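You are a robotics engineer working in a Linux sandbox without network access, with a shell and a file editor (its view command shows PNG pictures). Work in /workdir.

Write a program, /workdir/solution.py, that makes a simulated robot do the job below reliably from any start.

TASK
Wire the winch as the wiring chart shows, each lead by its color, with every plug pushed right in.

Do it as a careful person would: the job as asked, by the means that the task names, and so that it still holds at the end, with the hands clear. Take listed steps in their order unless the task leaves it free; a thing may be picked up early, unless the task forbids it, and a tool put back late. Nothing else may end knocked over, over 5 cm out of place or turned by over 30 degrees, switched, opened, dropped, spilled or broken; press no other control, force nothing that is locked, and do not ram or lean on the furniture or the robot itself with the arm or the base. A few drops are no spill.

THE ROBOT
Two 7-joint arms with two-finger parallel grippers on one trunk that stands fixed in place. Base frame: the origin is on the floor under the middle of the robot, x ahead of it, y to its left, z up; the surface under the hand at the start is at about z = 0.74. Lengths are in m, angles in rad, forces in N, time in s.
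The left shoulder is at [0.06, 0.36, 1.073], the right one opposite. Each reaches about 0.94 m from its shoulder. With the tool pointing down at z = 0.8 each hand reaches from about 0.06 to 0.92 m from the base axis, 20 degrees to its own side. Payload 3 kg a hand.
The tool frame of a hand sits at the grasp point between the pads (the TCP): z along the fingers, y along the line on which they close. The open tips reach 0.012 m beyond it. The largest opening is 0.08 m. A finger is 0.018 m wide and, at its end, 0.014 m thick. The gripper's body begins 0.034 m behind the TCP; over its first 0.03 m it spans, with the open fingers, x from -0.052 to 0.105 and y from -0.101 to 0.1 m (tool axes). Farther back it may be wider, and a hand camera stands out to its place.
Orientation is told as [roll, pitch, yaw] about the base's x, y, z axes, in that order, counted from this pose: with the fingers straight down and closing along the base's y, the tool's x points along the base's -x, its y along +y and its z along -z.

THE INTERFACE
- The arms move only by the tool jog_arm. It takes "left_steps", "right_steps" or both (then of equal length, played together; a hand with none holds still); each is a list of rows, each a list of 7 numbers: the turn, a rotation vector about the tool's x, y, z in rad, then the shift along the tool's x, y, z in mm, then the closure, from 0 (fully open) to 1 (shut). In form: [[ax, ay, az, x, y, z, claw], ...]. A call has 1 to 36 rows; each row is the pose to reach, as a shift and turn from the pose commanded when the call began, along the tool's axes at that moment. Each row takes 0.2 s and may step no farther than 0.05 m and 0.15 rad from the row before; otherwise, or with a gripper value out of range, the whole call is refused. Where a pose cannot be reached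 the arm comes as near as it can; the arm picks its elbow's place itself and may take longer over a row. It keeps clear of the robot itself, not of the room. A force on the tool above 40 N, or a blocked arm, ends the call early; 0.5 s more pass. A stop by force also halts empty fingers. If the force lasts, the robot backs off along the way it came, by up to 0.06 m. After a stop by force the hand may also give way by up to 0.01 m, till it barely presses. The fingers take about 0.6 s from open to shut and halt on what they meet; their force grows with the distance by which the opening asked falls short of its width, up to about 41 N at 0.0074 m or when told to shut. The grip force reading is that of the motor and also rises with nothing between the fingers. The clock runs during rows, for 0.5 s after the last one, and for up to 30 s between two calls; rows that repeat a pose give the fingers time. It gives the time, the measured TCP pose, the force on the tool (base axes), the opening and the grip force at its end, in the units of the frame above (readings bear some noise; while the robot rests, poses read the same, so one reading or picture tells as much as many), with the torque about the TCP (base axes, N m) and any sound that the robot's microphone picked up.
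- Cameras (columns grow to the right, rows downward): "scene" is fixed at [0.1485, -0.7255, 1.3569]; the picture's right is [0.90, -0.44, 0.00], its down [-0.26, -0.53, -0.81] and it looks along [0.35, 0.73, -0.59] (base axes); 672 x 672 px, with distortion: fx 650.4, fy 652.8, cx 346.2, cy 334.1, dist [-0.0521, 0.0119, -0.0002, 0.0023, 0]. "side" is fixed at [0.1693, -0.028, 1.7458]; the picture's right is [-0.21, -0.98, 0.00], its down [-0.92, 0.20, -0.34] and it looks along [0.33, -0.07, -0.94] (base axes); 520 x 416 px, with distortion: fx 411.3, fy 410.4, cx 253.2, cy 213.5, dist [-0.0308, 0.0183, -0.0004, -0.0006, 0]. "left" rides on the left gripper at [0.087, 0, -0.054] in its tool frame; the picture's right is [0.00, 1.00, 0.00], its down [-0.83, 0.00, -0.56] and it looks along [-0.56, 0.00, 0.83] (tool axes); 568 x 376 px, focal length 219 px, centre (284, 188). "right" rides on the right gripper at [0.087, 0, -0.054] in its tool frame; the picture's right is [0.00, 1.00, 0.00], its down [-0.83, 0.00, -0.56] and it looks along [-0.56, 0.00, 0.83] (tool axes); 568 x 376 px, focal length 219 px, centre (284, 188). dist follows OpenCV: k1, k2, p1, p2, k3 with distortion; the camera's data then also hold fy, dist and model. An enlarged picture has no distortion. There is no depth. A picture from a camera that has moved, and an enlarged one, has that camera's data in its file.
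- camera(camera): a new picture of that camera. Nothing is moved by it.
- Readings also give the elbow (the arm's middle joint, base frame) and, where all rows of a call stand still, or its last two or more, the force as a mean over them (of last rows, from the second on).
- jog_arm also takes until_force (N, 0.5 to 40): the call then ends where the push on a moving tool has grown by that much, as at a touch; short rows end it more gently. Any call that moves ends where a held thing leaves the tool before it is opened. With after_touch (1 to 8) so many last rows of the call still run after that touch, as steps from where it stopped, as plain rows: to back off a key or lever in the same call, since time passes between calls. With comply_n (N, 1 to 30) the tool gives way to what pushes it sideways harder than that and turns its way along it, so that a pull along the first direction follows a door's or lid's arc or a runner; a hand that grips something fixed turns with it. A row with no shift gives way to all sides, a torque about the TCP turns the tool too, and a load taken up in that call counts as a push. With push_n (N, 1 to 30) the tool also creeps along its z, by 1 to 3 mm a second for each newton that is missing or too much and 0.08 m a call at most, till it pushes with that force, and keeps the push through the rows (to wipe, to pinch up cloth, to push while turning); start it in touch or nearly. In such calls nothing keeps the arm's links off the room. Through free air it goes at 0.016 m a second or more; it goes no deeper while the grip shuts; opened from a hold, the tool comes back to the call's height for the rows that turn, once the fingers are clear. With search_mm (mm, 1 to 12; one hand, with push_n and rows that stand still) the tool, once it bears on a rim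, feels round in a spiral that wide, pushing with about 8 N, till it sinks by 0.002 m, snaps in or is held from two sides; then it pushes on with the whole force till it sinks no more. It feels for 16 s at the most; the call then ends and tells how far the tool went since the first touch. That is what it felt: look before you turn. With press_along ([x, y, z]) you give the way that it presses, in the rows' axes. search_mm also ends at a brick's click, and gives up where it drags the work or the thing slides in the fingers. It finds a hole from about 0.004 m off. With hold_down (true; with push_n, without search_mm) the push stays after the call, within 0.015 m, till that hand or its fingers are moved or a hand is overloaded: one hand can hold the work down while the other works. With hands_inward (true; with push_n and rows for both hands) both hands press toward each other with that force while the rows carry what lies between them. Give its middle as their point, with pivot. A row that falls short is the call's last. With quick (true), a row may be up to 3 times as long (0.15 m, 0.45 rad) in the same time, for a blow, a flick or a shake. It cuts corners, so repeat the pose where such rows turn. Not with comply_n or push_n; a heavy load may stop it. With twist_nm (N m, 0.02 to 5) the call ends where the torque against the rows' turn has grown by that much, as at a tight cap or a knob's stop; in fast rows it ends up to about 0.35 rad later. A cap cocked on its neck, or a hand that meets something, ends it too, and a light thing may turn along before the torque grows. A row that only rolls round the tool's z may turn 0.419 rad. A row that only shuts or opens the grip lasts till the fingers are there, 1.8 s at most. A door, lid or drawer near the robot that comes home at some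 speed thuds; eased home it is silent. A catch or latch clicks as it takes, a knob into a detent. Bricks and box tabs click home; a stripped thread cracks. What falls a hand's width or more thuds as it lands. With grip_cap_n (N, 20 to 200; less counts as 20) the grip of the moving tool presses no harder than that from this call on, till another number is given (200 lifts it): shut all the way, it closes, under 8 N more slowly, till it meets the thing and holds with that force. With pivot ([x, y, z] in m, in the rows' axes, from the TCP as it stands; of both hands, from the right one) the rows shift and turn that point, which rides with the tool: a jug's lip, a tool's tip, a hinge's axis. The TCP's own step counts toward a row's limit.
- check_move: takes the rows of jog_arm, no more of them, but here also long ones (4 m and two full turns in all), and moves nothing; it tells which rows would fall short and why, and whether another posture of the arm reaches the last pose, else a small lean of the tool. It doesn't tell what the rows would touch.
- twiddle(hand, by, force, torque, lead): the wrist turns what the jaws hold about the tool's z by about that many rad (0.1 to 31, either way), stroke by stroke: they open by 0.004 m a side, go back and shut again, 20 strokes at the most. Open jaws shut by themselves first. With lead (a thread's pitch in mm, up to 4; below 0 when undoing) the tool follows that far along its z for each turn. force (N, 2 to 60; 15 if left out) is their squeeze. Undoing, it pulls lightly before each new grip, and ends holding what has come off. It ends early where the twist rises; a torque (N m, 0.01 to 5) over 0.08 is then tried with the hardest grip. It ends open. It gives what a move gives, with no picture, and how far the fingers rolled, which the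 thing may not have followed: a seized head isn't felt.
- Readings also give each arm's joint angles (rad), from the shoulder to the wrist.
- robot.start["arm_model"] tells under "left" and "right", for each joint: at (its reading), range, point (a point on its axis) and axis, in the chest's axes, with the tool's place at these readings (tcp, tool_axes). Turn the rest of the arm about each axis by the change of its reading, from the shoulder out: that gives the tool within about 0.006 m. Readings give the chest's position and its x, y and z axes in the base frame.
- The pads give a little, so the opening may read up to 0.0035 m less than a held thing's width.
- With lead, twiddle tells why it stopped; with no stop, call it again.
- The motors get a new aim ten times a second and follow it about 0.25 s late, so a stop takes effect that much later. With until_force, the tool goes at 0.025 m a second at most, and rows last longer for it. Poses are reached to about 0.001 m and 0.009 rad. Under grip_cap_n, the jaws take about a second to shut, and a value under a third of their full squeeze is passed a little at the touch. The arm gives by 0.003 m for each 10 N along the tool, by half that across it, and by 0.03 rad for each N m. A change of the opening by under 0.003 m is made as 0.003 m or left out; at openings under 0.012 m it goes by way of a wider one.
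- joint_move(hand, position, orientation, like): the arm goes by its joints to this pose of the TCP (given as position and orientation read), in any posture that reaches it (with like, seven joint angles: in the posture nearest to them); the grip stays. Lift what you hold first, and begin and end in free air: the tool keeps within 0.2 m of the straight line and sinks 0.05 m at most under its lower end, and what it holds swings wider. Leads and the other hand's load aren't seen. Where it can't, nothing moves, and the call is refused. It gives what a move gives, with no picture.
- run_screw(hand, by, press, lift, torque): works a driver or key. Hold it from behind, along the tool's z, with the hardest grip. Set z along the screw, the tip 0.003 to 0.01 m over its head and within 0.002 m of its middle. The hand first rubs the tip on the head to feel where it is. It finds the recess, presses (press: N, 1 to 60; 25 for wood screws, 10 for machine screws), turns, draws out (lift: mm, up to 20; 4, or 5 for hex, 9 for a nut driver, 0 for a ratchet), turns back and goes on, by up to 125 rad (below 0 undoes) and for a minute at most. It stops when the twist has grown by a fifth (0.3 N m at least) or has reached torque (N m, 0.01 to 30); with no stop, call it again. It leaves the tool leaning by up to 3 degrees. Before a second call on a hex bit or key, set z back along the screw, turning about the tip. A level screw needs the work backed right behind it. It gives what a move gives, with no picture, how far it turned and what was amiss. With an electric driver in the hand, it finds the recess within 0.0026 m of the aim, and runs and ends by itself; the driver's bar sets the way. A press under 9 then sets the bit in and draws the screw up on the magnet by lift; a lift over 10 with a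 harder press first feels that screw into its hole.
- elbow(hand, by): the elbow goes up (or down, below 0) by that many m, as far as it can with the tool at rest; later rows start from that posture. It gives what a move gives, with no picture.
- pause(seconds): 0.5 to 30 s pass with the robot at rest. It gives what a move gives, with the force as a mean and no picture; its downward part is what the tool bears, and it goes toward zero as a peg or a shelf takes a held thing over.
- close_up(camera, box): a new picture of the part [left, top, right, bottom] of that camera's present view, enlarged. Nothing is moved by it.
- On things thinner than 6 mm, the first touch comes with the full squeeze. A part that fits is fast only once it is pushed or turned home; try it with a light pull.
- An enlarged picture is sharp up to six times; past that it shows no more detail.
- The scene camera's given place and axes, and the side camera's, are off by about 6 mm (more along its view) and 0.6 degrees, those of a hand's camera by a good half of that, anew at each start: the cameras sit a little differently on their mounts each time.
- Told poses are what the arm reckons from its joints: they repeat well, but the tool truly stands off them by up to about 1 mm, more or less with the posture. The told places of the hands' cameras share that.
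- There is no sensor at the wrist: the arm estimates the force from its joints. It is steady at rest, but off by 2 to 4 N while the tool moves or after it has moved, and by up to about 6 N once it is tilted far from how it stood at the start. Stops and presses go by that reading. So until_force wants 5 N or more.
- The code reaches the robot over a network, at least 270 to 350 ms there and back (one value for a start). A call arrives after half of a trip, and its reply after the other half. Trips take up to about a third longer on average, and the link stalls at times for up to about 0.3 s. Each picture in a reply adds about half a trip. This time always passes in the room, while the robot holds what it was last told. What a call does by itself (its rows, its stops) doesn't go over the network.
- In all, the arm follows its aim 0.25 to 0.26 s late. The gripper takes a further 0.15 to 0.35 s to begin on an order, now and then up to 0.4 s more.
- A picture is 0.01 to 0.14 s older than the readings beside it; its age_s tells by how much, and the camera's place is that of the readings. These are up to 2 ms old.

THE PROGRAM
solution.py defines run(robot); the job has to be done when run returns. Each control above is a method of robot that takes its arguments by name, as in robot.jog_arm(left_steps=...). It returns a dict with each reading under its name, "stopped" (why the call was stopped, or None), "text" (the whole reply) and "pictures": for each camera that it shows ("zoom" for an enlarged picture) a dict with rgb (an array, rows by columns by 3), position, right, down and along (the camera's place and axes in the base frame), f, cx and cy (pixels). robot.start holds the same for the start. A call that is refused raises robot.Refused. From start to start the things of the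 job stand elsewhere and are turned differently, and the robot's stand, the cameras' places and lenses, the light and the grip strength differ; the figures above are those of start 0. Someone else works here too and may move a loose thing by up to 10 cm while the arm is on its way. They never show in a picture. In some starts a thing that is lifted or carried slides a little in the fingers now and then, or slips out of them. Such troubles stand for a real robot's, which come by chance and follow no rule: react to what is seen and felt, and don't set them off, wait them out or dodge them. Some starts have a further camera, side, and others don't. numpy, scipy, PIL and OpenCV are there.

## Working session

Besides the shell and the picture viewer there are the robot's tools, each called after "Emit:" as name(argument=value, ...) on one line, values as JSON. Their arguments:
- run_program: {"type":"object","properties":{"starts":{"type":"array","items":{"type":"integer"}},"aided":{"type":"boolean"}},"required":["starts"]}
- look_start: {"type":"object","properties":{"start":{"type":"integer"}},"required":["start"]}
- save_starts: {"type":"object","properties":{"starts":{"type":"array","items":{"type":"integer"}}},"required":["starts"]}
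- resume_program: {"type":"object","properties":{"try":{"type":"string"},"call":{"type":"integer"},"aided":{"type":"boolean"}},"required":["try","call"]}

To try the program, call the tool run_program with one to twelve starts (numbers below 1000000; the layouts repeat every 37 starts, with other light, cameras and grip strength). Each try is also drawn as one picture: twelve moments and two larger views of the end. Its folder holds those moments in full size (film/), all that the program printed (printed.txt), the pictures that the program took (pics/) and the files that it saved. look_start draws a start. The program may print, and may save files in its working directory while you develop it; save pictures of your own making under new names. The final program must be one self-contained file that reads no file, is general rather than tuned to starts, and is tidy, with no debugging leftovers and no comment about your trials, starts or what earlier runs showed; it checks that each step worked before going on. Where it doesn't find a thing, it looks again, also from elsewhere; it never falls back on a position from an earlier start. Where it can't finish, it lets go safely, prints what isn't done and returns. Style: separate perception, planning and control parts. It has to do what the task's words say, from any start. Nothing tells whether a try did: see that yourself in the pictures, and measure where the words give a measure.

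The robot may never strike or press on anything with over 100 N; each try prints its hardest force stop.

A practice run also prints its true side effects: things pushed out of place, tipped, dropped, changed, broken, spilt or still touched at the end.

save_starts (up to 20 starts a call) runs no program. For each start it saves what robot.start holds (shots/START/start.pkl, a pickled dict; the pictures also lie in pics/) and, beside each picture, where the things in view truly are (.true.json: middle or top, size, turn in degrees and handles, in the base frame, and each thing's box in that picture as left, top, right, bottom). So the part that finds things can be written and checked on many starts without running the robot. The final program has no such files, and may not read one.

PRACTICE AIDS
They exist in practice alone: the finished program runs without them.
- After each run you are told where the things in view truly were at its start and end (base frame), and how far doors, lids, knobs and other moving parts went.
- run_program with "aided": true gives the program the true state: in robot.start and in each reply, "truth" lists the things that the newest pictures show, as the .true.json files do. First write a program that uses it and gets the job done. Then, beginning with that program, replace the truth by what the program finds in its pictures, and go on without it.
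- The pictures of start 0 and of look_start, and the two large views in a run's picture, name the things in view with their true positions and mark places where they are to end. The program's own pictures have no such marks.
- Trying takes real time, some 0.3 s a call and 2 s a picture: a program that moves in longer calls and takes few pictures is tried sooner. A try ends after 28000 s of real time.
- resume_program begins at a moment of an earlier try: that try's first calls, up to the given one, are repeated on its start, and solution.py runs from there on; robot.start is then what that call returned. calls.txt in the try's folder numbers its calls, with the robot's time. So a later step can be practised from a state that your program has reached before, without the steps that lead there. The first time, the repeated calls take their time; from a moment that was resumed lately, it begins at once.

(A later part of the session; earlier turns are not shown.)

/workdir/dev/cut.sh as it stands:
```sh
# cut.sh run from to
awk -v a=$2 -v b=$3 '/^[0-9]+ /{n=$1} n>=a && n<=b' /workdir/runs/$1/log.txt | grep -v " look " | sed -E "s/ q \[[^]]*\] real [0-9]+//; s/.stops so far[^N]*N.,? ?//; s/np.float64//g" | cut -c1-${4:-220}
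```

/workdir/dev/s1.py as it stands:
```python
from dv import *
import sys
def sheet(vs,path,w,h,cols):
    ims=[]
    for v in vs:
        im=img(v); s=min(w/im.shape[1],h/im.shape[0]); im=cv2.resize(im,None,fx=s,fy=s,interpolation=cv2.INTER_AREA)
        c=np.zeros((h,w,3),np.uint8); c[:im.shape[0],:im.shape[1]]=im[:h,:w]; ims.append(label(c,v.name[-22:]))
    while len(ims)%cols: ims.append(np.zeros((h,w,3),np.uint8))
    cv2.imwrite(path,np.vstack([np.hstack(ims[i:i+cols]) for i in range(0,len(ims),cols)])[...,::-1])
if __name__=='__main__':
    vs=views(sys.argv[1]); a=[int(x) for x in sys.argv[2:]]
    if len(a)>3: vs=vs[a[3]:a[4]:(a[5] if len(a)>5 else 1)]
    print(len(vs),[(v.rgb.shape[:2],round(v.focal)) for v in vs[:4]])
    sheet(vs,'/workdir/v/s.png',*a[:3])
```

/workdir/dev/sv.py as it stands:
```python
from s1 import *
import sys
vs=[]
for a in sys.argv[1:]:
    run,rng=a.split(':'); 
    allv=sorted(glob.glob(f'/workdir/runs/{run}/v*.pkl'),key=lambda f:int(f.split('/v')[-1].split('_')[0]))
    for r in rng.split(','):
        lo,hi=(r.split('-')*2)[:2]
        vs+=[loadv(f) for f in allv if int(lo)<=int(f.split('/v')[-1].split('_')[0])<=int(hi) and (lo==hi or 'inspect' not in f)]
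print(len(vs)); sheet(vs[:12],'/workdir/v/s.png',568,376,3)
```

Emit:
run_program(starts=[183,170,132,181,99,100,101,102,103,104,105,106])

```text
start 183: the program ran to its end; ended at 679 s after 333 calls; force stops 1, the hardest at 40 N; side effects: none; picture: runs/018_start183/film.png
truly, at the start (base frame, m): green winch lead middle [0.488, 0.039, 0.743]; green bullet plug middle [0.603, 0.005, 0.747], turned -122.0 degrees; green bullet plug middle [0.569, -0.049, 0.747], turned -122.0 degrees; red winch lead middle [0.399, -0.23, 0.745]; red bullet plug middle [0.514, -0.24, 0.747], turned 92.0 degrees; red bullet plug middle [0.479, -0.298, 0.75], turned 41.0 degrees; black winch lead middle [0.456, -0.155, 0.744]; black bullet plug middle [0.567, -0.11, 0.747], turned -83.0 degrees; black bullet plug middle [0.574, -0.173, 0.747], turned -83.0 degrees; yellow winch lead middle [0.439, 0.29, 0.744]; yellow bullet plug middle [0.553, 0.324, 0.747], turned -89.0 degrees; yellow bullet plug middle [0.555, 0.26, 0.747], turned -89.0 degrees; blue winch lead middle [0.505, 0.187, 0.744]; blue bullet plug middle [0.622, 0.214, 0.747], turned -92.0 degrees; blue bullet plug middle [0.619, 0.151, 0.747], turned -92.0 degrees
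truly, at the end (base frame, m): green winch lead middle [0.596, 0.223, 0.766]; green bullet plug middle [0.684, 0.345, 0.782], turned -90.0 degrees; green bullet plug middle [0.684, 0.09, 0.782], turned -90.0 degrees; red winch lead middle [0.596, 0.13, 0.765]; red bullet plug middle [0.684, 0.243, 0.782], turned 90.0 degrees; red bullet plug middle [0.684, 0.0, 0.782], turned 89.0 degrees; black winch lead middle [0.606, 0.138, 0.773]; black bullet plug middle [0.684, 0.045, 0.782], turned -91.0 degrees; black bullet plug middle [0.684, 0.187, 0.782], turned -90.0 degrees; yellow winch lead middle [0.572, -0.137, 0.763]; yellow bullet plug middle [0.684, -0.09, 0.782], turned -90.0 degrees; yellow bullet plug middle [0.684, -0.189, 0.782], turned -90.0 degrees; blue winch lead middle [0.59, -0.135, 0.772]; blue bullet plug middle [0.684, -0.241, 0.782], turned -91.0 degrees; blue bullet plug middle [0.684, -0.045, 0.782], turned -90.0 degrees
All plugs are home.

start 170: the program ran to its end; ended at 721 s after 351 calls; force stops 0; side effects: none; picture: runs/018_start170/film.png
truly, at the start (base frame, m): green winch lead middle [0.578, -0.05, 0.745]; green bullet plug middle [0.659, 0.04, 0.747], turned -56.0 degrees; green bullet plug middle [0.687, -0.009, 0.748], turned -55.0 degrees; red winch lead middle [0.588, -0.274, 0.744]; red bullet plug middle [0.697, -0.223, 0.747], turned -80.0 degrees; red bullet plug middle [0.707, -0.286, 0.747], turned -80.0 degrees; black winch lead middle [0.614, -0.102, 0.745]; black bullet plug middle [0.732, -0.081, 0.747], turned -94.0 degrees; black bullet plug middle [0.726, -0.142, 0.747], turned -94.0 degrees; yellow winch lead middle [0.588, 0.241, 0.744]; yellow bullet plug middle [0.698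, 0.289, 0.747], turned -81.0 degrees; yellow bullet plug middle [0.707, 0.226, 0.747], turned -82.0 degrees; blue winch lead middle [0.53, 0.123, 0.745]; blue bullet plug middle [0.642, 0.135, 0.748], turned 105.0 degrees; blue bullet plug middle [0.631, 0.09, 0.751], turned 63.0 degrees
truly, at the end (base frame, m): green winch lead middle [0.693, 0.22, 0.766]; green bullet plug middle [0.784, 0.345, 0.782], turned -89.0 degrees; green bullet plug middle [0.784, 0.09, 0.782], turned -90.0 degrees; red winch lead middle [0.694, 0.126, 0.765]; red bullet plug middle [0.784, 0.0, 0.782], turned -91.0 degrees; red bullet plug middle [0.784, 0.243, 0.782], turned -89.0 degrees; black winch lead middle [0.698, 0.131, 0.775]; black bullet plug middle [0.784, 0.187, 0.782], turned 91.0 degrees; black bullet plug middle [0.784, 0.045, 0.782], turned 89.0 degrees; yellow winch lead middle [0.671, -0.139, 0.765]; yellow bullet plug middle [0.784, -0.09, 0.782], turned -90.0 degrees; yellow bullet plug middle [0.784, -0.189, 0.782], turned -90.0 degrees; blue winch lead middle [0.688, -0.134, 0.774]; blue bullet plug middle [0.784, -0.045, 0.782], turned 90.0 degrees; blue bullet plug middle [0.784, -0.241, 0.782], turned 89.0 degrees
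Trying again: the left hand was stopped: stopped (left hand): the held thing left the tool; the commanded pose is now the measured one.
Trying again: the right hand fell short: stopped in row 4 (right hand): the held thing left the tool; the commanded pose is now the measured one.
All plugs are home.

start 132: the program ran to its end; ended at 729 s after 343 calls; force stops 0; side effects: none; picture: runs/018_start132/film.png
truly, at the start (base frame, m): green winch lead middle [0.526, 0.138, 0.743]; green bullet plug middle [0.642, 0.107, 0.747], turned -121.0 degrees; green bullet plug middle [0.609, 0.052, 0.747], turned -121.0 degrees; red winch lead middle [0.474, -0.173, 0.746]; red bullet plug middle [0.578, -0.23, 0.748], turned -133.0 degrees; red bullet plug middle [0.543, -0.27, 0.747], turned -130.0 degrees; black winch lead middle [0.513, -0.127, 0.744]; black bullet plug middle [0.584, -0.031, 0.747], turned -53.0 degrees; black bullet plug middle [0.623, -0.081, 0.747], turned -52.0 degrees; yellow winch lead middle [0.447, 0.226, 0.743]; yellow bullet plug middle [0.559, 0.267, 0.747], turned -85.0 degrees; yellow bullet plug middle [0.564, 0.203, 0.747], turned -85.0 degrees; blue winch lead middle [0.567, 0.219, 0.751]; blue bullet plug middle [0.683, 0.242, 0.747], turned -96.0 degrees; blue bullet plug middle [0.677, 0.178, 0.747], turned -96.0 degrees
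truly, at the end (base frame, m): green winch lead middle [0.646, 0.272, 0.764]; green bullet plug middle [0.734, 0.395, 0.782], turned -90.0 degrees; green bullet plug middle [0.734, 0.14, 0.782], turned -90.0 degrees; red winch lead middle [0.645, 0.178, 0.763]; red bullet plug middle [0.734, 0.05, 0.782], turned -91.0 degrees; red bullet plug middle [0.734, 0.293, 0.782], turned -89.0 degrees; black winch lead middle [0.654, 0.187, 0.771]; black bullet plug middle [0.734, 0.095, 0.782], turned -91.0 degrees; black bullet plug middle [0.734, 0.237, 0.782], turned -90.0 degrees; yellow winch lead middle [0.622, -0.091, 0.762]; yellow bullet plug middle [0.734, -0.04, 0.782], turned -90.0 degrees; yellow bullet plug middle [0.734, -0.139, 0.782], turned -90.0 degrees; blue winch lead middle [0.636, -0.086, 0.775]; blue bullet plug middle [0.734, -0.191, 0.782], turned -90.0 degrees; blue bullet plug middle [0.734, 0.005, 0.782], turned -90.0 degrees
All plugs are home.

start 181: the program ran to its end; ended at 1192 s after 595 calls; force stops 103, the hardest at 70 N; side effects: none; picture: runs/018_start181/film.png
truly, at the start (base frame, m): green winch lead middle [0.533, -0.028, 0.744]; green bullet plug middle [0.63, 0.044, 0.747], turned -69.0 degrees; green bullet plug middle [0.651, -0.016, 0.748], turned -69.0 degrees; red winch lead middle [0.536, -0.194, 0.744]; red bullet plug middle [0.655, -0.188, 0.747], turned -102.0 degrees; red bullet plug middle [0.642, -0.25, 0.747], turned -102.0 degrees; black winch lead middle [0.579, -0.082, 0.745]; black bullet plug middle [0.698, -0.077, 0.747], turned -103.0 degrees; black bullet plug middle [0.684, -0.139, 0.747], turned -104.0 degrees; yellow winch lead middle [0.539, 0.346, 0.746];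 yellow bullet plug middle [0.635, 0.4, 0.75], turned 128.0 degrees; yellow bullet plug middle [0.65, 0.344, 0.747], turned 81.0 degrees; blue winch lead middle [0.565, 0.248, 0.744]; blue bullet plug middle [0.681, 0.221, 0.747], turned -118.0 degrees; blue bullet plug middle [0.651, 0.165, 0.747], turned -119.0 degrees
truly, at the end (base frame, m): green winch lead middle [0.677, 0.268, 0.77]; green bullet plug middle [0.734, 0.395, 0.782], turned -90.0 degrees; green bullet plug middle [0.734, 0.14, 0.782], turned -90.0 degrees; red winch lead middle [0.648, 0.173, 0.765]; red bullet plug middle [0.734, 0.05, 0.782], turned -91.0 degrees; red bullet plug middle [0.734, 0.293, 0.782], turned -89.0 degrees; black winch lead middle [0.625, 0.167, 0.763]; black bullet plug middle [0.734, 0.237, 0.782], turned -90.0 degrees; black bullet plug middle [0.734, 0.095, 0.782], turned -90.0 degrees; yellow winch lead middle [0.62, -0.089, 0.773]; yellow bullet plug middle [0.734, -0.139, 0.782], turned 90.0 degrees; yellow bullet plug middle [0.734, -0.04, 0.782], turned 90.0 degrees; blue winch lead middle [0.644, -0.075, 0.77]; blue bullet plug middle [0.734, -0.191, 0.782], turned -90.0 degrees; blue bullet plug middle [0.734, 0.005, 0.782], turned -90.0 degrees
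The green plug sits badly in the fingers or did not go in; taking it anew.
Trying again: the left hand was stopped: stopped (left hand): the force on the tool passed its limit at 51 N (the readings are from after the stop); the commanded pose is now the measured one.
Trying again: no loose black plug was seen.
Trying again: no loose black plug was seen.
Trying again: no loose black plug was seen.
Trying again: no loose black plug was seen.
Trying again: no loose black plug was seen.
Trying again: no loose black plug was seen.
Trying again: no loose black plug was seen.
Trying again: no loose black plug was seen.
Trying again: no loose black plug was seen.
Trying again: no loose black plug was seen.
Trying again: no hand can take the black plug.
Trying again: no hand can take the black plug.
Trying again: no hand can take the black plug.
Trying again: the black plug is not where it was.
Trying again: no hand can take the black plug.
Trying again: no hand can take the black plug.
Trying again: no hand can take the black plug.
Trying again: something lies in the fingers' way to the black plug.
Trying again: no hand can take the black plug.
Trying again: no hand can take the black plug.
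Trying again: no hand can take the black plug.
Trying again: the green plug could not be pushed home.
Trying again: the green plug could not be pushed home.
All plugs are home.

start 99: the program ran to its end; ended at 633 s after 302 calls; force stops 0; side effects: none; picture: runs/018_start99/film.png
truly, at the start (base frame, m): green winch lead middle [0.508, 0.054, 0.743]; green bullet plug middle [0.627, 0.067, 0.747], turned -99.0 degrees; green bullet plug middle [0.617, 0.004, 0.747], turned -99.0 degrees; red winch lead middle [0.533, -0.211, 0.744]; red bullet plug middle [0.65, -0.237, 0.747], turned -118.0 degrees; red bullet plug middle [0.62, -0.293, 0.747], turned -118.0 degrees; black winch lead middle [0.419, -0.084, 0.744]; black bullet plug middle [0.534, -0.05, 0.747], turned -89.0 degrees; black bullet plug middle [0.534, -0.114, 0.747], turned -89.0 degrees; yellow winch lead middle [0.422, 0.367, 0.744]; yellow bullet plug middle [0.536, 0.331, 0.747], turned -122.0 degrees; yellow bullet plug middle [0.508, 0.289, 0.747], turned -116.0 degrees; blue winch lead middle [0.516, 0.225, 0.744]; blue bullet plug middle [0.634, 0.25, 0.747], turned -93.0 degrees; blue bullet plug middle [0.628, 0.186, 0.747], turned -94.0 degrees
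truly, at the end (base frame, m): green winch lead middle [0.596, 0.273, 0.765]; green bullet plug middle [0.684, 0.395, 0.782], turned -90.0 degrees; green bullet plug middle [0.684, 0.14, 0.782], turned -90.0 degrees; red winch lead middle [0.595, 0.178, 0.764]; red bullet plug middle [0.684, 0.05, 0.782], turned -91.0 degrees; red bullet plug middle [0.684, 0.293, 0.782], turned -89.0 degrees; black winch lead middle [0.601, 0.187, 0.772]; black bullet plug middle [0.684, 0.095, 0.782], turned -91.0 degrees; black bullet plug middle [0.684, 0.237, 0.782], turned -90.0 degrees; yellow winch lead middle [0.572, -0.088, 0.763]; yellow bullet plug middle [0.684, -0.04, 0.782], turned -90.0 degrees; yellow bullet plug middle [0.684, -0.139, 0.782], turned -90.0 degrees; blue winch lead middle [0.589, -0.085, 0.772]; blue bullet plug middle [0.684, -0.191, 0.782], turned -91.0 degrees; blue bullet plug middle [0.684, 0.005, 0.782], turned -90.0 degrees
All plugs are home.

start 100: the program ran to its end; ended at 647 s after 302 calls; force stops 1, the hardest at 40 N; side effects: none; picture: runs/018_start100/film.png
truly, at the start (base frame, m): green winch lead middle [0.514, 0.079, 0.743]; green bullet plug middle [0.634, 0.073, 0.747], turned -108.0 degrees; green bullet plug middle [0.614, 0.012, 0.747], turned -108.0 degrees; red winch lead middle [0.524, -0.194, 0.744]; red bullet plug middle [0.642, -0.218, 0.747], turned -117.0 degrees; red bullet plug middle [0.613, -0.275, 0.747], turned -117.0 degrees; black winch lead middle [0.492, -0.07, 0.744]; black bullet plug middle [0.606, -0.034, 0.747], turned -88.0 degrees; black bullet plug middle [0.608, -0.098, 0.747], turned -88.0 degrees; yellow winch lead middle [0.508, 0.261, 0.748]; yellow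 bullet plug middle [0.559, 0.366, 0.747], turned -42.0 degrees; yellow bullet plug middle [0.598, 0.338, 0.748], turned -36.0 degrees; blue winch lead middle [0.519, 0.222, 0.744]; blue bullet plug middle [0.633, 0.258, 0.747], turned -88.0 degrees; blue bullet plug middle [0.635, 0.194, 0.747], turned -88.0 degrees
truly, at the end (base frame, m): green winch lead middle [0.595, 0.271, 0.765]; green bullet plug middle [0.684, 0.395, 0.782], turned -90.0 degrees; green bullet plug middle [0.684, 0.14, 0.782], turned -90.0 degrees; red winch lead middle [0.595, 0.178, 0.764]; red bullet plug middle [0.684, 0.05, 0.782], turned -91.0 degrees; red bullet plug middle [0.684, 0.293, 0.782], turned -89.0 degrees; black winch lead middle [0.604, 0.187, 0.771]; black bullet plug middle [0.684, 0.095, 0.782], turned -91.0 degrees; black bullet plug middle [0.684, 0.237, 0.782], turned -90.0 degrees; yellow winch lead middle [0.571, -0.087, 0.766]; yellow bullet plug middle [0.684, -0.04, 0.782], turned -90.0 degrees; yellow bullet plug middle [0.684, -0.139, 0.782], turned -90.0 degrees; blue winch lead middle [0.591, -0.085, 0.773]; blue bullet plug middle [0.684, -0.191, 0.782], turned -91.0 degrees; blue bullet plug middle [0.684, 0.005, 0.782], turned -90.0 degrees
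All plugs are home.

start 101: the program ran to its end; ended at 658 s after 306 calls; force stops 1, the hardest at 40 N; side effects: none; picture: runs/018_start101/film.png
truly, at the start (base frame, m): green winch lead middle [0.607, -0.029, 0.743]; green bullet plug middle [0.705, 0.04, 0.747], turned -71.0 degrees; green bullet plug middle [0.727, -0.021, 0.747], turned -71.0 degrees; red winch lead middle [0.583, -0.276, 0.744]; red bullet plug middle [0.702, -0.28, 0.747], turned -108.0 degrees; red bullet plug middle [0.683, -0.341, 0.747], turned -108.0 degrees; black winch lead middle [0.517, -0.124, 0.744]; black bullet plug middle [0.632, -0.092, 0.747], turned -90.0 degrees; black bullet plug middle [0.632, -0.156, 0.747], turned -90.0 degrees; yellow winch lead middle [0.525, 0.351, 0.744]; yellow bullet plug middle [0.645, 0.345, 0.747], turned -109.0 degrees; yellow bullet plug middle [0.624, 0.284, 0.747], turned -109.0 degrees; blue winch lead middle [0.598, 0.14, 0.744]; blue bullet plug middle [0.687, 0.22, 0.747], turned -64.0 degrees; blue bullet plug middle [0.716, 0.163, 0.747], turned -64.0 degrees
truly, at the end (base frame, m): green winch lead middle [0.695, 0.222, 0.765]; green bullet plug middle [0.784, 0.345, 0.782], turned -90.0 degrees; green bullet plug middle [0.784, 0.09, 0.782], turned -90.0 degrees; red winch lead middle [0.694, 0.128, 0.764]; red bullet plug middle [0.784, 0.0, 0.782], turned -91.0 degrees; red bullet plug middle [0.784, 0.243, 0.782], turned -90.0 degrees; black winch lead middle [0.704, 0.137, 0.771]; black bullet plug middle [0.784, 0.045, 0.782], turned -91.0 degrees; black bullet plug middle [0.784, 0.187, 0.782], turned -90.0 degrees; yellow winch lead middle [0.672, -0.138, 0.763]; yellow bullet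 plug middle [0.784, -0.09, 0.782], turned -90.0 degrees; yellow bullet plug middle [0.784, -0.189, 0.782], turned -90.0 degrees; blue winch lead middle [0.688, -0.135, 0.771]; blue bullet plug middle [0.784, -0.241, 0.782], turned -90.0 degrees; blue bullet plug middle [0.784, -0.045, 0.782], turned -90.0 degrees
All plugs are home.

start 102: the program ran to its end; ended at 646 s after 309 calls; force stops 0; side effects: none; picture: runs/018_start102/film.png
truly, at the start (base frame, m): green winch lead middle [0.482, -0.03, 0.743]; green bullet plug middle [0.601, -0.046, 0.747], turned -113.0 degrees; green bullet plug middle [0.575, -0.105, 0.747], turned -113.0 degrees; red winch lead middle [0.576, -0.359, 0.744]; red bullet plug middle [0.695, -0.376, 0.747], turned -114.0 degrees; red bullet plug middle [0.67, -0.434, 0.747], turned -114.0 degrees; black winch lead middle [0.476, -0.214, 0.744]; black bullet plug middle [0.596, -0.206, 0.747], turned -102.0 degrees; black bullet plug middle [0.582, -0.268, 0.747], turned -102.0 degrees; yellow winch lead middle [0.478, 0.318, 0.744]; yellow bullet plug middle [0.591, 0.278, 0.747], turned -125.0 degrees; yellow bullet plug middle [0.554, 0.226, 0.747], turned -125.0 degrees; blue winch lead middle [0.456, 0.139, 0.744]; blue bullet plug middle [0.565, 0.09, 0.747], turned -130.0 degrees; blue bullet plug middle [0.524, 0.041, 0.747], turned -130.0 degrees
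truly, at the end (base frame, m): green winch lead middle [0.595, 0.171, 0.765]; green bullet plug middle [0.684, 0.295, 0.782], turned -90.0 degrees; green bullet plug middle [0.684, 0.04, 0.782], turned -90.0 degrees; red winch lead middle [0.594, 0.078, 0.764]; red bullet plug middle [0.684, -0.05, 0.782], turned -91.0 degrees; red bullet plug middle [0.684, 0.193, 0.782], turned -90.0 degrees; black winch lead middle [0.605, 0.088, 0.77]; black bullet plug middle [0.684, -0.005, 0.782], turned -91.0 degrees; black bullet plug middle [0.684, 0.137, 0.782], turned -90.0 degrees; yellow winch lead middle [0.572, -0.188, 0.763]; yellow bullet plug middle [0.684, -0.14, 0.782], turned -90.0 degrees; yellow bullet plug middle [0.684, -0.239, 0.782], turned -90.0 degrees; blue winch lead middle [0.589, -0.185, 0.772]; blue bullet plug middle [0.684, -0.291, 0.782], turned -90.0 degrees; blue bullet plug middle [0.684, -0.095, 0.782], turned -90.0 degrees
All plugs are home.

start 103: the program ran to its end; ended at 652 s after 305 calls; force stops 0; side effects: none; picture: runs/018_start103/film.png
truly, at the start (base frame, m): green winch lead middle [0.443, 0.097, 0.743]; green bullet plug middle [0.566, 0.077, 0.747], turned -129.0 degrees; green bullet plug middle [0.525, 0.027, 0.747], turned -129.0 degrees; red winch lead middle [0.393, -0.262, 0.744]; red bullet plug middle [0.511, -0.239, 0.747], turned -95.0 degrees; red bullet plug middle [0.506, -0.302, 0.747], turned -95.0 degrees; black winch lead middle [0.493, -0.144, 0.744]; black bullet plug middle [0.571, -0.054, 0.747], turned -57.0 degrees; black bullet plug middle [0.606, -0.107, 0.747], turned -57.0 degrees; yellow winch lead middle [0.395, 0.395, 0.744]; yellow bullet plug middle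 [0.514, 0.405, 0.747], turned -101.0 degrees; yellow bullet plug middle [0.502, 0.342, 0.747], turned -101.0 degrees; blue winch lead middle [0.388, 0.165, 0.744]; blue bullet plug middle [0.493, 0.221, 0.747], turned -78.0 degrees; blue bullet plug middle [0.507, 0.158, 0.747], turned -78.0 degrees
truly, at the end (base frame, m): green winch lead middle [0.545, 0.27, 0.767]; green bullet plug middle [0.634, 0.395, 0.782], turned -90.0 degrees; green bullet plug middle [0.634, 0.14, 0.782], turned -90.0 degrees; red winch lead middle [0.544, 0.178, 0.764]; red bullet plug middle [0.634, 0.05, 0.782], turned -91.0 degrees; red bullet plug middle [0.634, 0.293, 0.782], turned -90.0 degrees; black winch lead middle [0.551, 0.185, 0.772]; black bullet plug middle [0.634, 0.095, 0.782], turned -90.0 degrees; black bullet plug middle [0.634, 0.237, 0.782], turned -90.0 degrees; yellow winch lead middle [0.522, -0.088, 0.762]; yellow bullet plug middle [0.634, -0.04, 0.782], turned -90.0 degrees; yellow bullet plug middle [0.634, -0.139, 0.782], turned -90.0 degrees; blue winch lead middle [0.538, -0.085, 0.771]; blue bullet plug middle [0.634, -0.191, 0.782], turned -90.0 degrees; blue bullet plug middle [0.634, 0.005, 0.782], turned -90.0 degrees
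All plugs are home.

start 104: the program ran to its end; ended at 660 s after 309 calls; force stops 0; side effects: none; picture: runs/018_start104/film.png
truly, at the start (base frame, m): green winch lead middle [0.592, -0.002, 0.743]; green bullet plug middle [0.687, 0.071, 0.747], turned -68.0 degrees; green bullet plug middle [0.711, 0.012, 0.747], turned -68.0 degrees; red winch lead middle [0.581, -0.244, 0.744]; red bullet plug middle [0.699, -0.227, 0.747], turned -98.0 degrees; red bullet plug middle [0.691, -0.29, 0.747], turned -98.0 degrees; black winch lead middle [0.584, -0.1, 0.744]; black bullet plug middle [0.704, -0.09, 0.747], turned -101.0 degrees; black bullet plug middle [0.692, -0.153, 0.747], turned -101.0 degrees; yellow winch lead middle [0.568, 0.235, 0.744]; yellow bullet plug middle [0.654, 0.318, 0.747], turned -62.0 degrees; yellow bullet plug middle [0.684, 0.262, 0.747], turned -62.0 degrees; blue winch lead middle [0.558, 0.125, 0.744]; blue bullet plug middle [0.661, 0.185, 0.747], turned -75.0 degrees; blue bullet plug middle [0.678, 0.123, 0.747], turned -75.0 degrees
truly, at the end (base frame, m): green winch lead middle [0.695, 0.221, 0.765]; green bullet plug middle [0.784, 0.345, 0.782], turned -90.0 degrees; green bullet plug middle [0.784, 0.09, 0.782], turned -90.0 degrees; red winch lead middle [0.695, 0.128, 0.764]; red bullet plug middle [0.784, 0.0, 0.782], turned -91.0 degrees; red bullet plug middle [0.784, 0.243, 0.782], turned -90.0 degrees; black winch lead middle [0.704, 0.138, 0.771]; black bullet plug middle [0.784, 0.045, 0.782], turned -91.0 degrees; black bullet plug middle [0.784, 0.187, 0.782], turned -90.0 degrees; yellow winch lead middle [0.672, -0.138, 0.763]; yellow bullet plug middle [0.784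, -0.09, 0.782], turned -90.0 degrees; yellow bullet plug middle [0.784, -0.189, 0.782], turned -90.0 degrees; blue winch lead middle [0.689, -0.135, 0.772]; blue bullet plug middle [0.784, -0.241, 0.782], turned -90.0 degrees; blue bullet plug middle [0.784, -0.045, 0.782], turned -90.0 degrees
All plugs are home.

start 105: the program ran to its end; ended at 1225 s after 579 calls; force stops 0; side effects: none; picture: runs/018_start105/film.png
truly, at the start (base frame, m): green winch lead middle [0.483, 0.086, 0.743]; green bullet plug middle [0.596, 0.068, 0.747], turned -116.0 degrees; green bullet plug middle [0.582, 0.013, 0.747], turned -114.0 degrees; red winch lead middle [0.415, -0.281, 0.744]; red bullet plug middle [0.521, -0.226, 0.747], turned -79.0 degrees; red bullet plug middle [0.534, -0.289, 0.747], turned -79.0 degrees; black winch lead middle [0.508, -0.13, 0.744]; black bullet plug middle [0.609, -0.066, 0.747], turned -73.0 degrees; black bullet plug middle [0.627, -0.127, 0.747], turned -73.0 degrees; yellow winch lead middle [0.472, 0.37, 0.744]; yellow bullet plug middle [0.59, 0.353, 0.747], turned -114.0 degrees; yellow bullet plug middle [0.565, 0.295, 0.747], turned -114.0 degrees; blue winch lead middle [0.498, 0.183, 0.744]; blue bullet plug middle [0.619, 0.187, 0.747], turned -102.0 degrees; blue bullet plug middle [0.603, 0.132, 0.747], turned -101.0 degrees
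truly, at the end (base frame, m): green winch lead middle [0.595, 0.22, 0.764]; green bullet plug middle [0.684, 0.345, 0.782], turned -90.0 degrees; green bullet plug middle [0.684, 0.09, 0.782], turned -90.0 degrees; red winch lead middle [0.602, 0.126, 0.766]; red bullet plug middle [0.684, 0.0, 0.782], turned -90.0 degrees; red bullet plug middle [0.684, 0.243, 0.782], turned -90.0 degrees; black winch lead middle [0.634, 0.154, 0.775]; black bullet plug middle [0.684, 0.045, 0.782], turned -91.0 degrees; black bullet plug middle [0.684, 0.187, 0.782], turned -90.0 degrees; yellow winch lead middle [0.572, -0.14, 0.762]; yellow bullet plug middle [0.684, -0.09, 0.782], turned -90.0 degrees; yellow bullet plug middle [0.684, -0.189, 0.782], turned -90.0 degrees; blue winch lead middle [0.588, -0.137, 0.77]; blue bullet plug middle [0.684, -0.241, 0.782], turned -91.0 degrees; blue bullet plug middle [0.684, -0.045, 0.782], turned -89.0 degrees
Trying again: the black plug could not be pushed home.
Laying the black lead out anew.
Trying again: the fingers missed the black plug.
Trying again: no loose black plug was seen.
Trying again: no loose black plug was seen.
Trying again: no loose black plug was seen.
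Trying again: no loose black plug was seen.
Laying the black lead out anew.
All plugs are home.

start 106: the program ran to its end; ended at 646 s after 306 calls; force stops 0; side effects: none; picture: runs/018_start106/film.png
truly, at the start (base frame, m): green winch lead middle [0.507, -0.013, 0.743]; green bullet plug middle [0.619, 0.031, 0.747], turned -84.0 degrees; green bullet plug middle [0.625, -0.032, 0.747], turned -85.0 degrees; red winch lead middle [0.525, -0.347, 0.744]; red bullet plug middle [0.619, -0.273, 0.747], turned -68.0 degrees; red bullet plug middle [0.643, -0.332, 0.747], turned -67.0 degrees; black winch lead middle [0.492, -0.087, 0.746]; black bullet plug middle [0.61, -0.105, 0.747], turned -113.0 degrees; black bullet plug middle [0.588, -0.158, 0.747], turned -112.0 degrees; yellow winch lead middle [0.477, 0.387, 0.744]; yellow bullet plug middle [0.59, 0.347, 0.747], turned -125.0 degrees; yellow bullet plug middle [0.553, 0.294, 0.747], turned -125.0 degrees; blue winch lead middle [0.45, 0.192, 0.744]; blue bullet plug middle [0.566, 0.22, 0.747], turned -92.0 degrees; blue bullet plug middle [0.564, 0.156, 0.747], turned -92.0 degrees
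truly, at the end (base frame, m): green winch lead middle [0.595, 0.271, 0.764]; green bullet plug middle [0.684, 0.395, 0.782], turned -90.0 degrees; green bullet plug middle [0.684, 0.14, 0.782], turned -90.0 degrees; red winch lead middle [0.594, 0.177, 0.763]; red bullet plug middle [0.684, 0.05, 0.782], turned -91.0 degrees; red bullet plug middle [0.684, 0.293, 0.782], turned -89.0 degrees; black winch lead middle [0.605, 0.188, 0.77]; black bullet plug middle [0.684, 0.095, 0.782], turned -91.0 degrees; black bullet plug middle [0.684, 0.237, 0.782], turned -89.0 degrees; yellow winch lead middle [0.572, -0.088, 0.762]; yellow bullet plug middle [0.684, -0.04, 0.782], turned -90.0 degrees; yellow bullet plug middle [0.684, -0.139, 0.782], turned -90.0 degrees; blue winch lead middle [0.588, -0.084, 0.771]; blue bullet plug middle [0.684, -0.191, 0.782], turned -90.0 degrees; blue bullet plug middle [0.684, 0.005, 0.782], turned -90.0 degrees
All plugs are home.
```

```bash
cd /workdir/dev; for s in 181 105; do python lg.py "018_start$s" v | sed -E 's/(\[[0-9]+ j[a-z0-9]+ LIMIT\] ){3,}/[..LIMITS..] /g' | fold -w 220; done
```

```text
== 018_start181 real total 2474
 [15 REFUSED] 29l:yel-9* 46l:blu-28,b21* 63l:gre21 80l:gre-52 [87 The green plug sits badly in the fingers or did ] 95l:gre-37,L0.54 111l:bla-71,sk14,b19 [116 jm LIMIT] [116 the left hand was stopped: stopped (left hand)
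: ] [..LIMITS..] [129 no loose black plug was seen.] [..LIMITS..] [141 no loose black plug was seen.] [..LIMITS..] [153 no loose black plug was seen.] [..LIMITS..] [165 no loose black plug was seen.] [..LIMITS..] [177 no
 loose black plug was seen.] [..LIMITS..] [189 no loose black plug was seen.] [..LIMITS..] [201 no loose black plug was seen.] [..LIMITS..] [213 no loose black plug was seen.] [..LIMITS..] [225 no loose black plug was se
en.] [..LIMITS..] [239 no loose black plug was seen.] 245r:red-12 263l:red-66 280l:blu-24* 300r:blu4* 315l:yel-1 341r:yel-71 358r:blu35 375r:blu-72 [404 no hand can take the black plug.] [408 no hand can take the black p
lug.] [412 no hand can take the black plug.] [418 the black plug is not where it was.] [422 no hand can take the black plug.] [426 no hand can take the black plug.] [430 no hand can take the black plug.] 437l:bla-120,sk1
4,L0.0,b19,behind* [439 something lies in the fingers' way to the black ] [444 no hand can take the black plug.] [448 no hand can take the black plug.] [452 no hand can take the black plug.] [461 NOSNAP] [462 jog13 LIMIT
] [463 the green plug could not be pushed home.] 475l:gre-1 [494 NOSNAP] [495 jog13 LIMIT] [496 the green plug could not be pushed home.] 503l:gre-19,sk-14,L0.41,b19 533l:bla-123,sk-14,b19 555l:bla107,L0.62 [595 All plug
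s are home.]
== 018_start105 real total 2254
 28l:yel-24* 45l:blu-12* 62l:gre-26 79l:gre-71 99r:bla17 115r:bla-52 133r:red11 151l:red-69 168l:blu-23* 188r:blu9* 204l:yel-4 229r:yel-76 246r:blu42 263r:blu-73 [295 NOSNAP] [298 NOSNAP] [306 NOSNAP] [308 the black plug
 could not be pushed home.] [311 Laying the black lead out anew.] 337l:bla7,L0.63 [340 the fingers missed the black plug.] [363 REFUSED] [367 REFUSED] [369 no loose black plug was seen.] 395l:bla5 [431 REFUSED] [435 REFU
SED] [437 no loose black plug was seen.] [460 REFUSED] [464 REFUSED] [466 no loose black plug was seen.] [489 REFUSED] [493 REFUSED] [495 no loose black plug was seen.] [497 Laying the black lead out anew.] 519l:bla36,sk
-14,b19 538r:bla-56,L0.65 [579 All plugs are home.]
```

View /workdir/runs/018_start181/film.png

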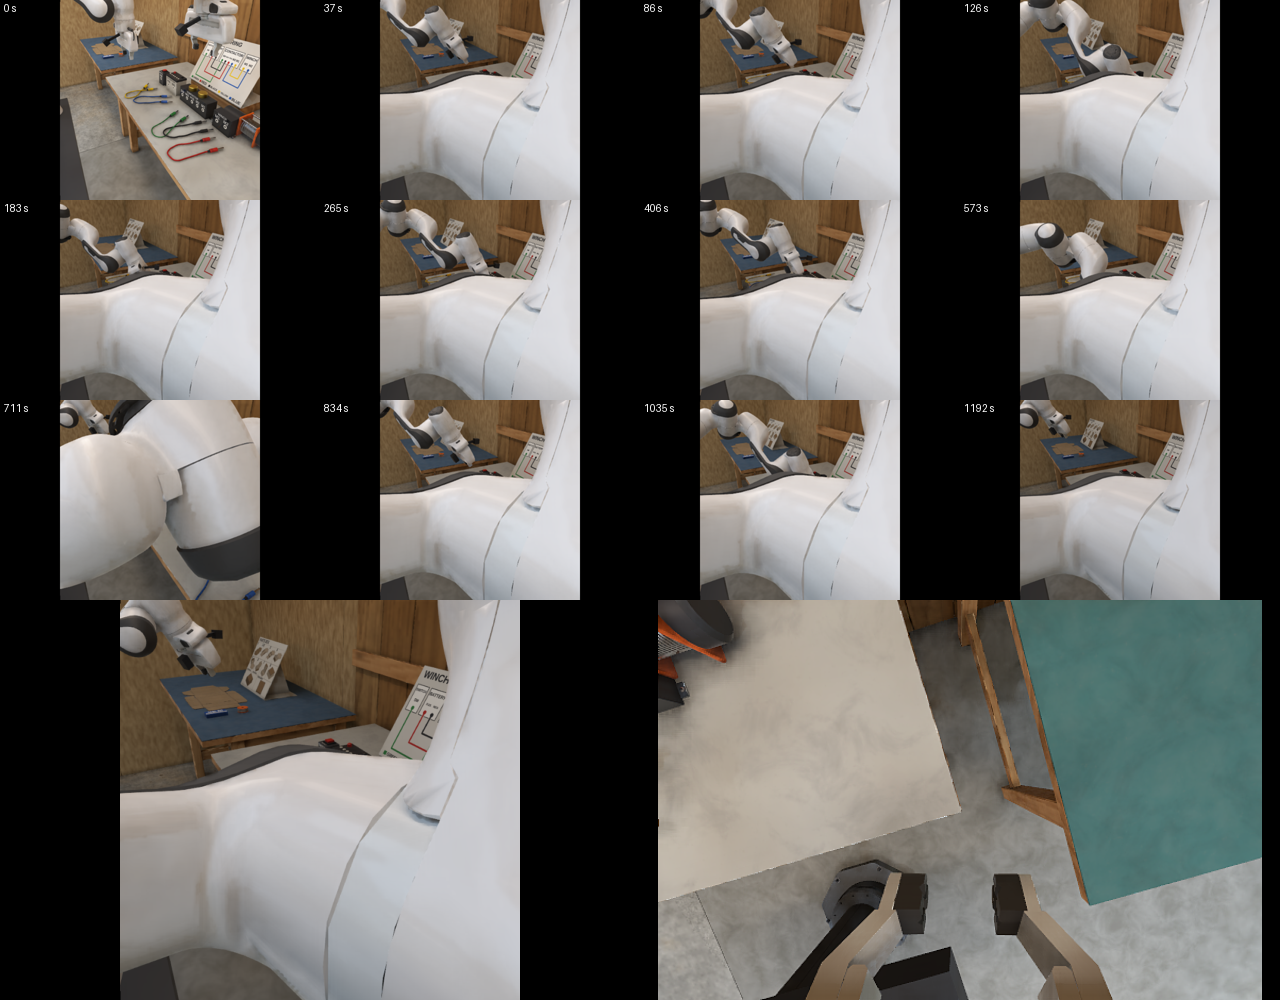

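```bash
cd /workdir/dev; python sv.py 018_start181:61,78,93,95,102,107,109,111,238,403,417,437; sh cut.sh 018_start181 104 134 230; sh cut.sh 018_start181 222 242 200
```

```text
9
104 jog5 l t 221.9 [0.719, 0.1404, 0.7877] [0.0, 0.485, -3.14] w 0.0131 F [1.4, -1.2, -0.5] ['the left tool went since the first touch: [0.0198, -0.0002, 0.0009]', 'heard: snap', 'stopped in row 5 (left hand): it sank and bears ag
105 jog2 l t 223.7 [0.719, 0.1404, 0.7877] [0.0, 0.485, -3.14] w 0.0281 F [0.4, 0.2, 1.1] 
106 jog3 l t 225.4 [0.6467, 0.1404, 0.8507] [-0.007, 0.499, 3.138] w 0.0281 F [-0.1, 0.4, 1.1] 
    seating_gap 0.1s 0.000509680581389105 
108 jm l t 228.1 [0.5707, 0.1519, 0.97] [0.005, 0.504, -3.14] w 0.0281 F [1.6, -0.7, 1.2] 
    scan_table 2.7s [<blue [0.5867, 0.4157, 0.7475] h=-23.7 p=0.0 s=1.00>, <black [0.6479, 0.1626, 0.7475] h=-70.8 p=0.0 s=1.00>, <black [0.5664, 0.1452, 0.7475] h=-73.2 p=0.0 s=1.00>, <red [0.6566, -0.1876, 0.7475] h=-11.9 p=0.0 
    plan_transfer 0.2s <T left sock=True open=0.038 lean=0.5 back=0.01925 ahead=True black h=-71 skew=14 way=[[0.59, 0.1, 0.82], [0.65, 0.1, 0.79]]> 
110 jm l t 233.1 [0.6417, 0.1773, 0.8455] [0.002, 0.501, 2.157] w 0.0281 F [0.2, 0.6, 1.6] 
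    measure_plug 1.7s <black [0.6468, 0.1628, 0.7475] h=-71.0 p=0.0 s=0.74> 
    plan_transfer 0.5s <T left sock=True open=0.038 lean=0.5 back=0.01925 ahead=True black h=-71 skew=14 way=[[0.59, 0.1, 0.82], [0.65, 0.1, 0.79]]> 
112 jog4 l t 237.5 [0.6407, 0.1776, 0.8052] [0.001, 0.499, 2.15] w 0.0372 F [1.5, 0.1, -0.2] 
113 jog16 l t 241.5 [0.6409, 0.1781, 0.7554] [0.0, 0.499, 2.15] w 0.037 F [0.5, 1.2, 4.7] 
114 jog1 l t 243.2 [0.641, 0.1785, 0.7561] [0.0, 0.499, 2.148] w 0.0137 F [0.3, -0.8, 1.4] 
115 jog4 l t 244.9 [0.6306, 0.1783, 0.8141] [0.002, 0.497, 2.149] w 0.0137 F [2.1, -1.2, -1.6] 
116 jm l t 247.6 [0.6173, 0.1466, 0.804] [0.0, 0.496, 2.789] w 0.0131 F [11.4, 16.5, -4.5] ['stopped (left hand): the force on the tool passed its limit at 51 N (the readings are from']
PRINT Trying again: the left hand was stopped: stopped (left hand): the force on the tool passed its limit at 51 N (the readings are from after the stop); the commanded pose is now the measured one.
117 jog9 l t 250.3 [0.6147, 0.1446, 0.7592] [0.0, 0.496, 2.791] w 0.0131 F [8.4, 9.3, 1.4] []
118 jog2 l t 253.3 [0.6179, 0.1485, 0.7593] [0.004, 0.496, 2.793] w 0.0281 F [0.9, 0.2, 2.7] []
119 jog3 l t 256.0 [0.6281, 0.1448, 0.8254] [0.017, 0.475, 2.786] w 0.0285 F [8.8, 1.0, -7.3] ['stopped in row 3 (left hand): the force on the tool passed its limit at 47 N (the readings']
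120 jm l t 257.4 [0.6342, 0.1572, 0.8424] [0.049, 0.471, 2.854] w 0.0302 F [16.1, -11.1, -21.0] ['stopped (left hand): the force on the tool passed its limit at 45 N (the readings are from']
121 jm l t 258.8 [0.6407, 0.1483, 0.8453] [0.043, 0.452, 2.893] w 0.0285 F [11.6, 3.9, -18.2] ['stopped (left hand): the force on the tool passed its limit at 45 N (the readings are from']
122 jm l t 260.2 [0.6412, 0.156, 0.8465] [0.07, 0.443, 2.911] w 0.027 F [13.6, -8.1, -19.8] ['stopped (left hand): the force on the tool passed its limit at 46 N (the readings are from']
123 jm l t 261.8 [0.6554, 0.1407, 0.8478] [0.031, 0.428, 2.964] w 0.0308 F [8.0, 18.0, -11.1] ['stopped (left hand): the force on the tool passed its limit at 57 N (the readings are from']
124 jm l t 263.4 [0.6579, 0.1694, 0.8518] [0.068, 0.408, 2.972] w 0.0314 F [8.1, -11.0, -16.4] ['stopped (left hand): the force on the tool passed its limit at 54 N (the readings are from']
125 jm l t 264.9 [0.6562, 0.1763, 0.8484] [0.098, 0.393, 2.976] w 0.0308 F [8.6, -13.8, -18.9] ['stopped (left hand): the force on the tool passed its limit at 46 N (the readings are from']
126 jm l t 266.3 [0.6504, 0.1748, 0.8488] [0.128, 0.386, 2.979] w 0.031 F [10.2, -15.6, -20.4] ['stopped (left hand): the force on the tool passed its limit at 52 N (the readings are from']
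127 jm l t 267.8 [0.6486, 0.1443, 0.8519] [0.086, 0.361, 3.009] w 0.0414 F [8.4, 15.7, -14.8] ['stopped (left hand): the force on the tool passed its limit at 50 N (the readings are from']
128 jm l t 269.4 [0.6479, 0.166, 0.8521] [0.122, 0.351, 3.007] w 0.037 F [9.0, -13.5, -19.5] ['stopped (left hand): the force on the tool passed its limit at 46 N (the readings are from']
129 jm l t 270.8 [0.6489, 0.1717, 0.8479] [0.149, 0.34, 3.011] w 0.037 F [8.9, -13.2, -17.0] ['stopped (left hand): the force on the tool passed its limit at 46 N (the readings are from']
PRINT Trying again: no loose black plug was seen.
130 jog2 l t 272.2 [0.6491, 0.172, 0.8481] [0.147, 0.342, 3.012] w 0.037 F [7.6, -14.1, -16.8] []
131 jog1 l t 273.3 [0.6491, 0.1721, 0.8481] [0.147, 0.342, 3.012] w 0.037 F [7.7, -14.1, -16.8] []
132 jm l t 274.8 [0.6468, 0.1513, 0.8548] [0.119, 0.339, 3.023] w 0.0401 F [12.1, 5.0, -19.8] ['stopped (left hand): the force on the tool passed its limit at 47 N (the readings are from']
133 jm l t 276.1 [0.6455, 0.1519, 0.8552] [0.124, 0.34, 3.027] w 0.0399 F [11.0, 3.6, -21.4] ['stopped (left hand): the force on the tool passed its limit at 47 N (the readings are from']
134 jm l t 277.4 [0.6442, 0.159, 0.8561] [0.143, 0.335, 3.023] w 0.0412 F [14.3, -9.9, -24.0] ['stopped (left hand): the force on the tool passed its limit at 61 N (the readings are from']
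222 jm l t 413.8 [0.6305, 0.2246, 0.8842] [0.295, 0.351, 3.033] w 0.0758 F [11.5, -13.0, -20.5] ['stopped (left hand): the force on the tool passed its limit at 49 N (the readings are from']
223 jm l t 415.4 [0.6356, 0.2076, 0.8771] [0.236, 0.325, 3.039] w 0.0787 F [8.6, 16.0, -12.6] ['stopped (left hand): the force on the tool passed its limit at 45 N (the readings are from']
224 jm l t 417.0 [0.6317, 0.2231, 0.8812] [0.283, 0.34, 3.018] w 0.0785 F [7.5, -16.1, -18.6] ['stopped (left hand): the force on the tool passed its limit at 46 N (the readings are from']
225 jm l t 418.4 [0.6325, 0.2304, 0.8805] [0.323, 0.339, 3.025] w 0.0785 F [9.1, -12.5, -10.4] ['stopped (left hand): the force on the tool passed its limit at 65 N (the readings are from']
PRINT Trying again: no loose black plug was seen.
226 jog2 l t 421.3 [0.6334, 0.2248, 0.8744] [0.33, 0.339, 3.002] w 0.076 F [2.3, -2.6, -3.0] ["left hand out of reach, approached as far as the arm can: row 1 (row 1: the arm can't take", ]
227 jog1 l t 422.4 [0.6334, 0.2248, 0.8743] [0.33, 0.339, 3.002] w 0.076 F [2.3, -2.6, -3.0] []
228 jm l t 423.9 [0.6262, 0.225, 0.8862] [0.293, 0.353, 3.012] w 0.0768 F [15.6, -6.3, -24.8] ['stopped (left hand): the force on the tool passed its limit at 54 N (the readings are from']
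229 jm l t 425.4 [0.6319, 0.215, 0.8812] [0.239, 0.337, 3.028] w 0.0794 F [12.2, 14.8, -15.6] ['stopped (left hand): the force on the tool passed its limit at 54 N (the readings are from']
230 jm l t 426.9 [0.6289, 0.2222, 0.8846] [0.255, 0.36, 3.019] w 0.08 F [12.6, -3.2, -21.0] ['stopped (left hand): the force on the tool passed its limit at 46 N (the readings are from']
231 jm l t 428.4 [0.6429, 0.207, 0.8773] [0.201, 0.342, 3.038] w 0.0802 F [7.5, 14.8, -9.1] ['stopped (left hand): the force on the tool passed its limit at 45 N (the readings are from']
232 jm l t 430.1 [0.6423, 0.2306, 0.8828] [0.23, 0.356, 3.027] w 0.0775 F [4.9, -20.0, -15.5] ['stopped (left hand): the force on the tool passed its limit at 46 N (the readings are from']
233 jm l t 431.4 [0.6423, 0.2366, 0.8831] [0.256, 0.359, 3.039] w 0.08 F [2.1, -3.0, -5.9] ['stopped (left hand): the force on the tool passed its limit at 54 N (the readings are from']
234 jm l t 432.9 [0.6303, 0.243, 0.8925] [0.272, 0.391, 3.053] w 0.0762 F [11.9, -6.0, -17.1] ['stopped (left hand): the force on the tool passed its limit at 44 N (the readings are from']
235 jm l t 434.4 [0.633, 0.2161, 0.8876] [0.218, 0.36, 3.056] w 0.0773 F [9.6, 2.3, -12.4] ['stopped (left hand): the force on the tool passed its limit at 43 N (the readings are from']
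236 jm l t 435.9 [0.6326, 0.2393, 0.8953] [0.248, 0.385, 3.07] w 0.08 F [1.2, 3.5, 1.3] ['stopped (left hand): the force on the tool passed its limit at 52 N (the readings are from']
237 jm l t 439.2 [0.4497, 0.6002, 1.0501] [0.002, 0.497, -2.843] w 0.077 F [-0.2, -0.6, -1.0] []
238 jm r t 442.0 [0.492, -0.3656, 0.9701] [0.0, 0.499, -3.137] w 0.08 F [1.5, -0.5, -0.1] []
    scan_table 1.1s [<red [0.6421, -0.2499, 0.7475] h=-12.3 p=0.0 s=1.00>, <red [0.6553, -0.187, 0.7475] h=-12.0 p=0.0 s=1.00>] 
PRINT Trying again: no loose black plug was seen.
240 jog2 r t 445.8 [0.492, -0.3656, 0.9701] [0.0, 0.499, -3.137] w 0.08 F [0.6, -1.0, -0.1] []
241 jog1 r t 446.9 [0.492, -0.3656, 0.9701] [0.0, 0.499, -3.137] w 0.08 F [0.5, -1.1, 0.0] []
242 jm r t 449.1 [0.5716, -0.217, 0.9706] [0.002, 0.494, -3.138] w 0.08 F [1.8, -0.9, -0.6] []
```

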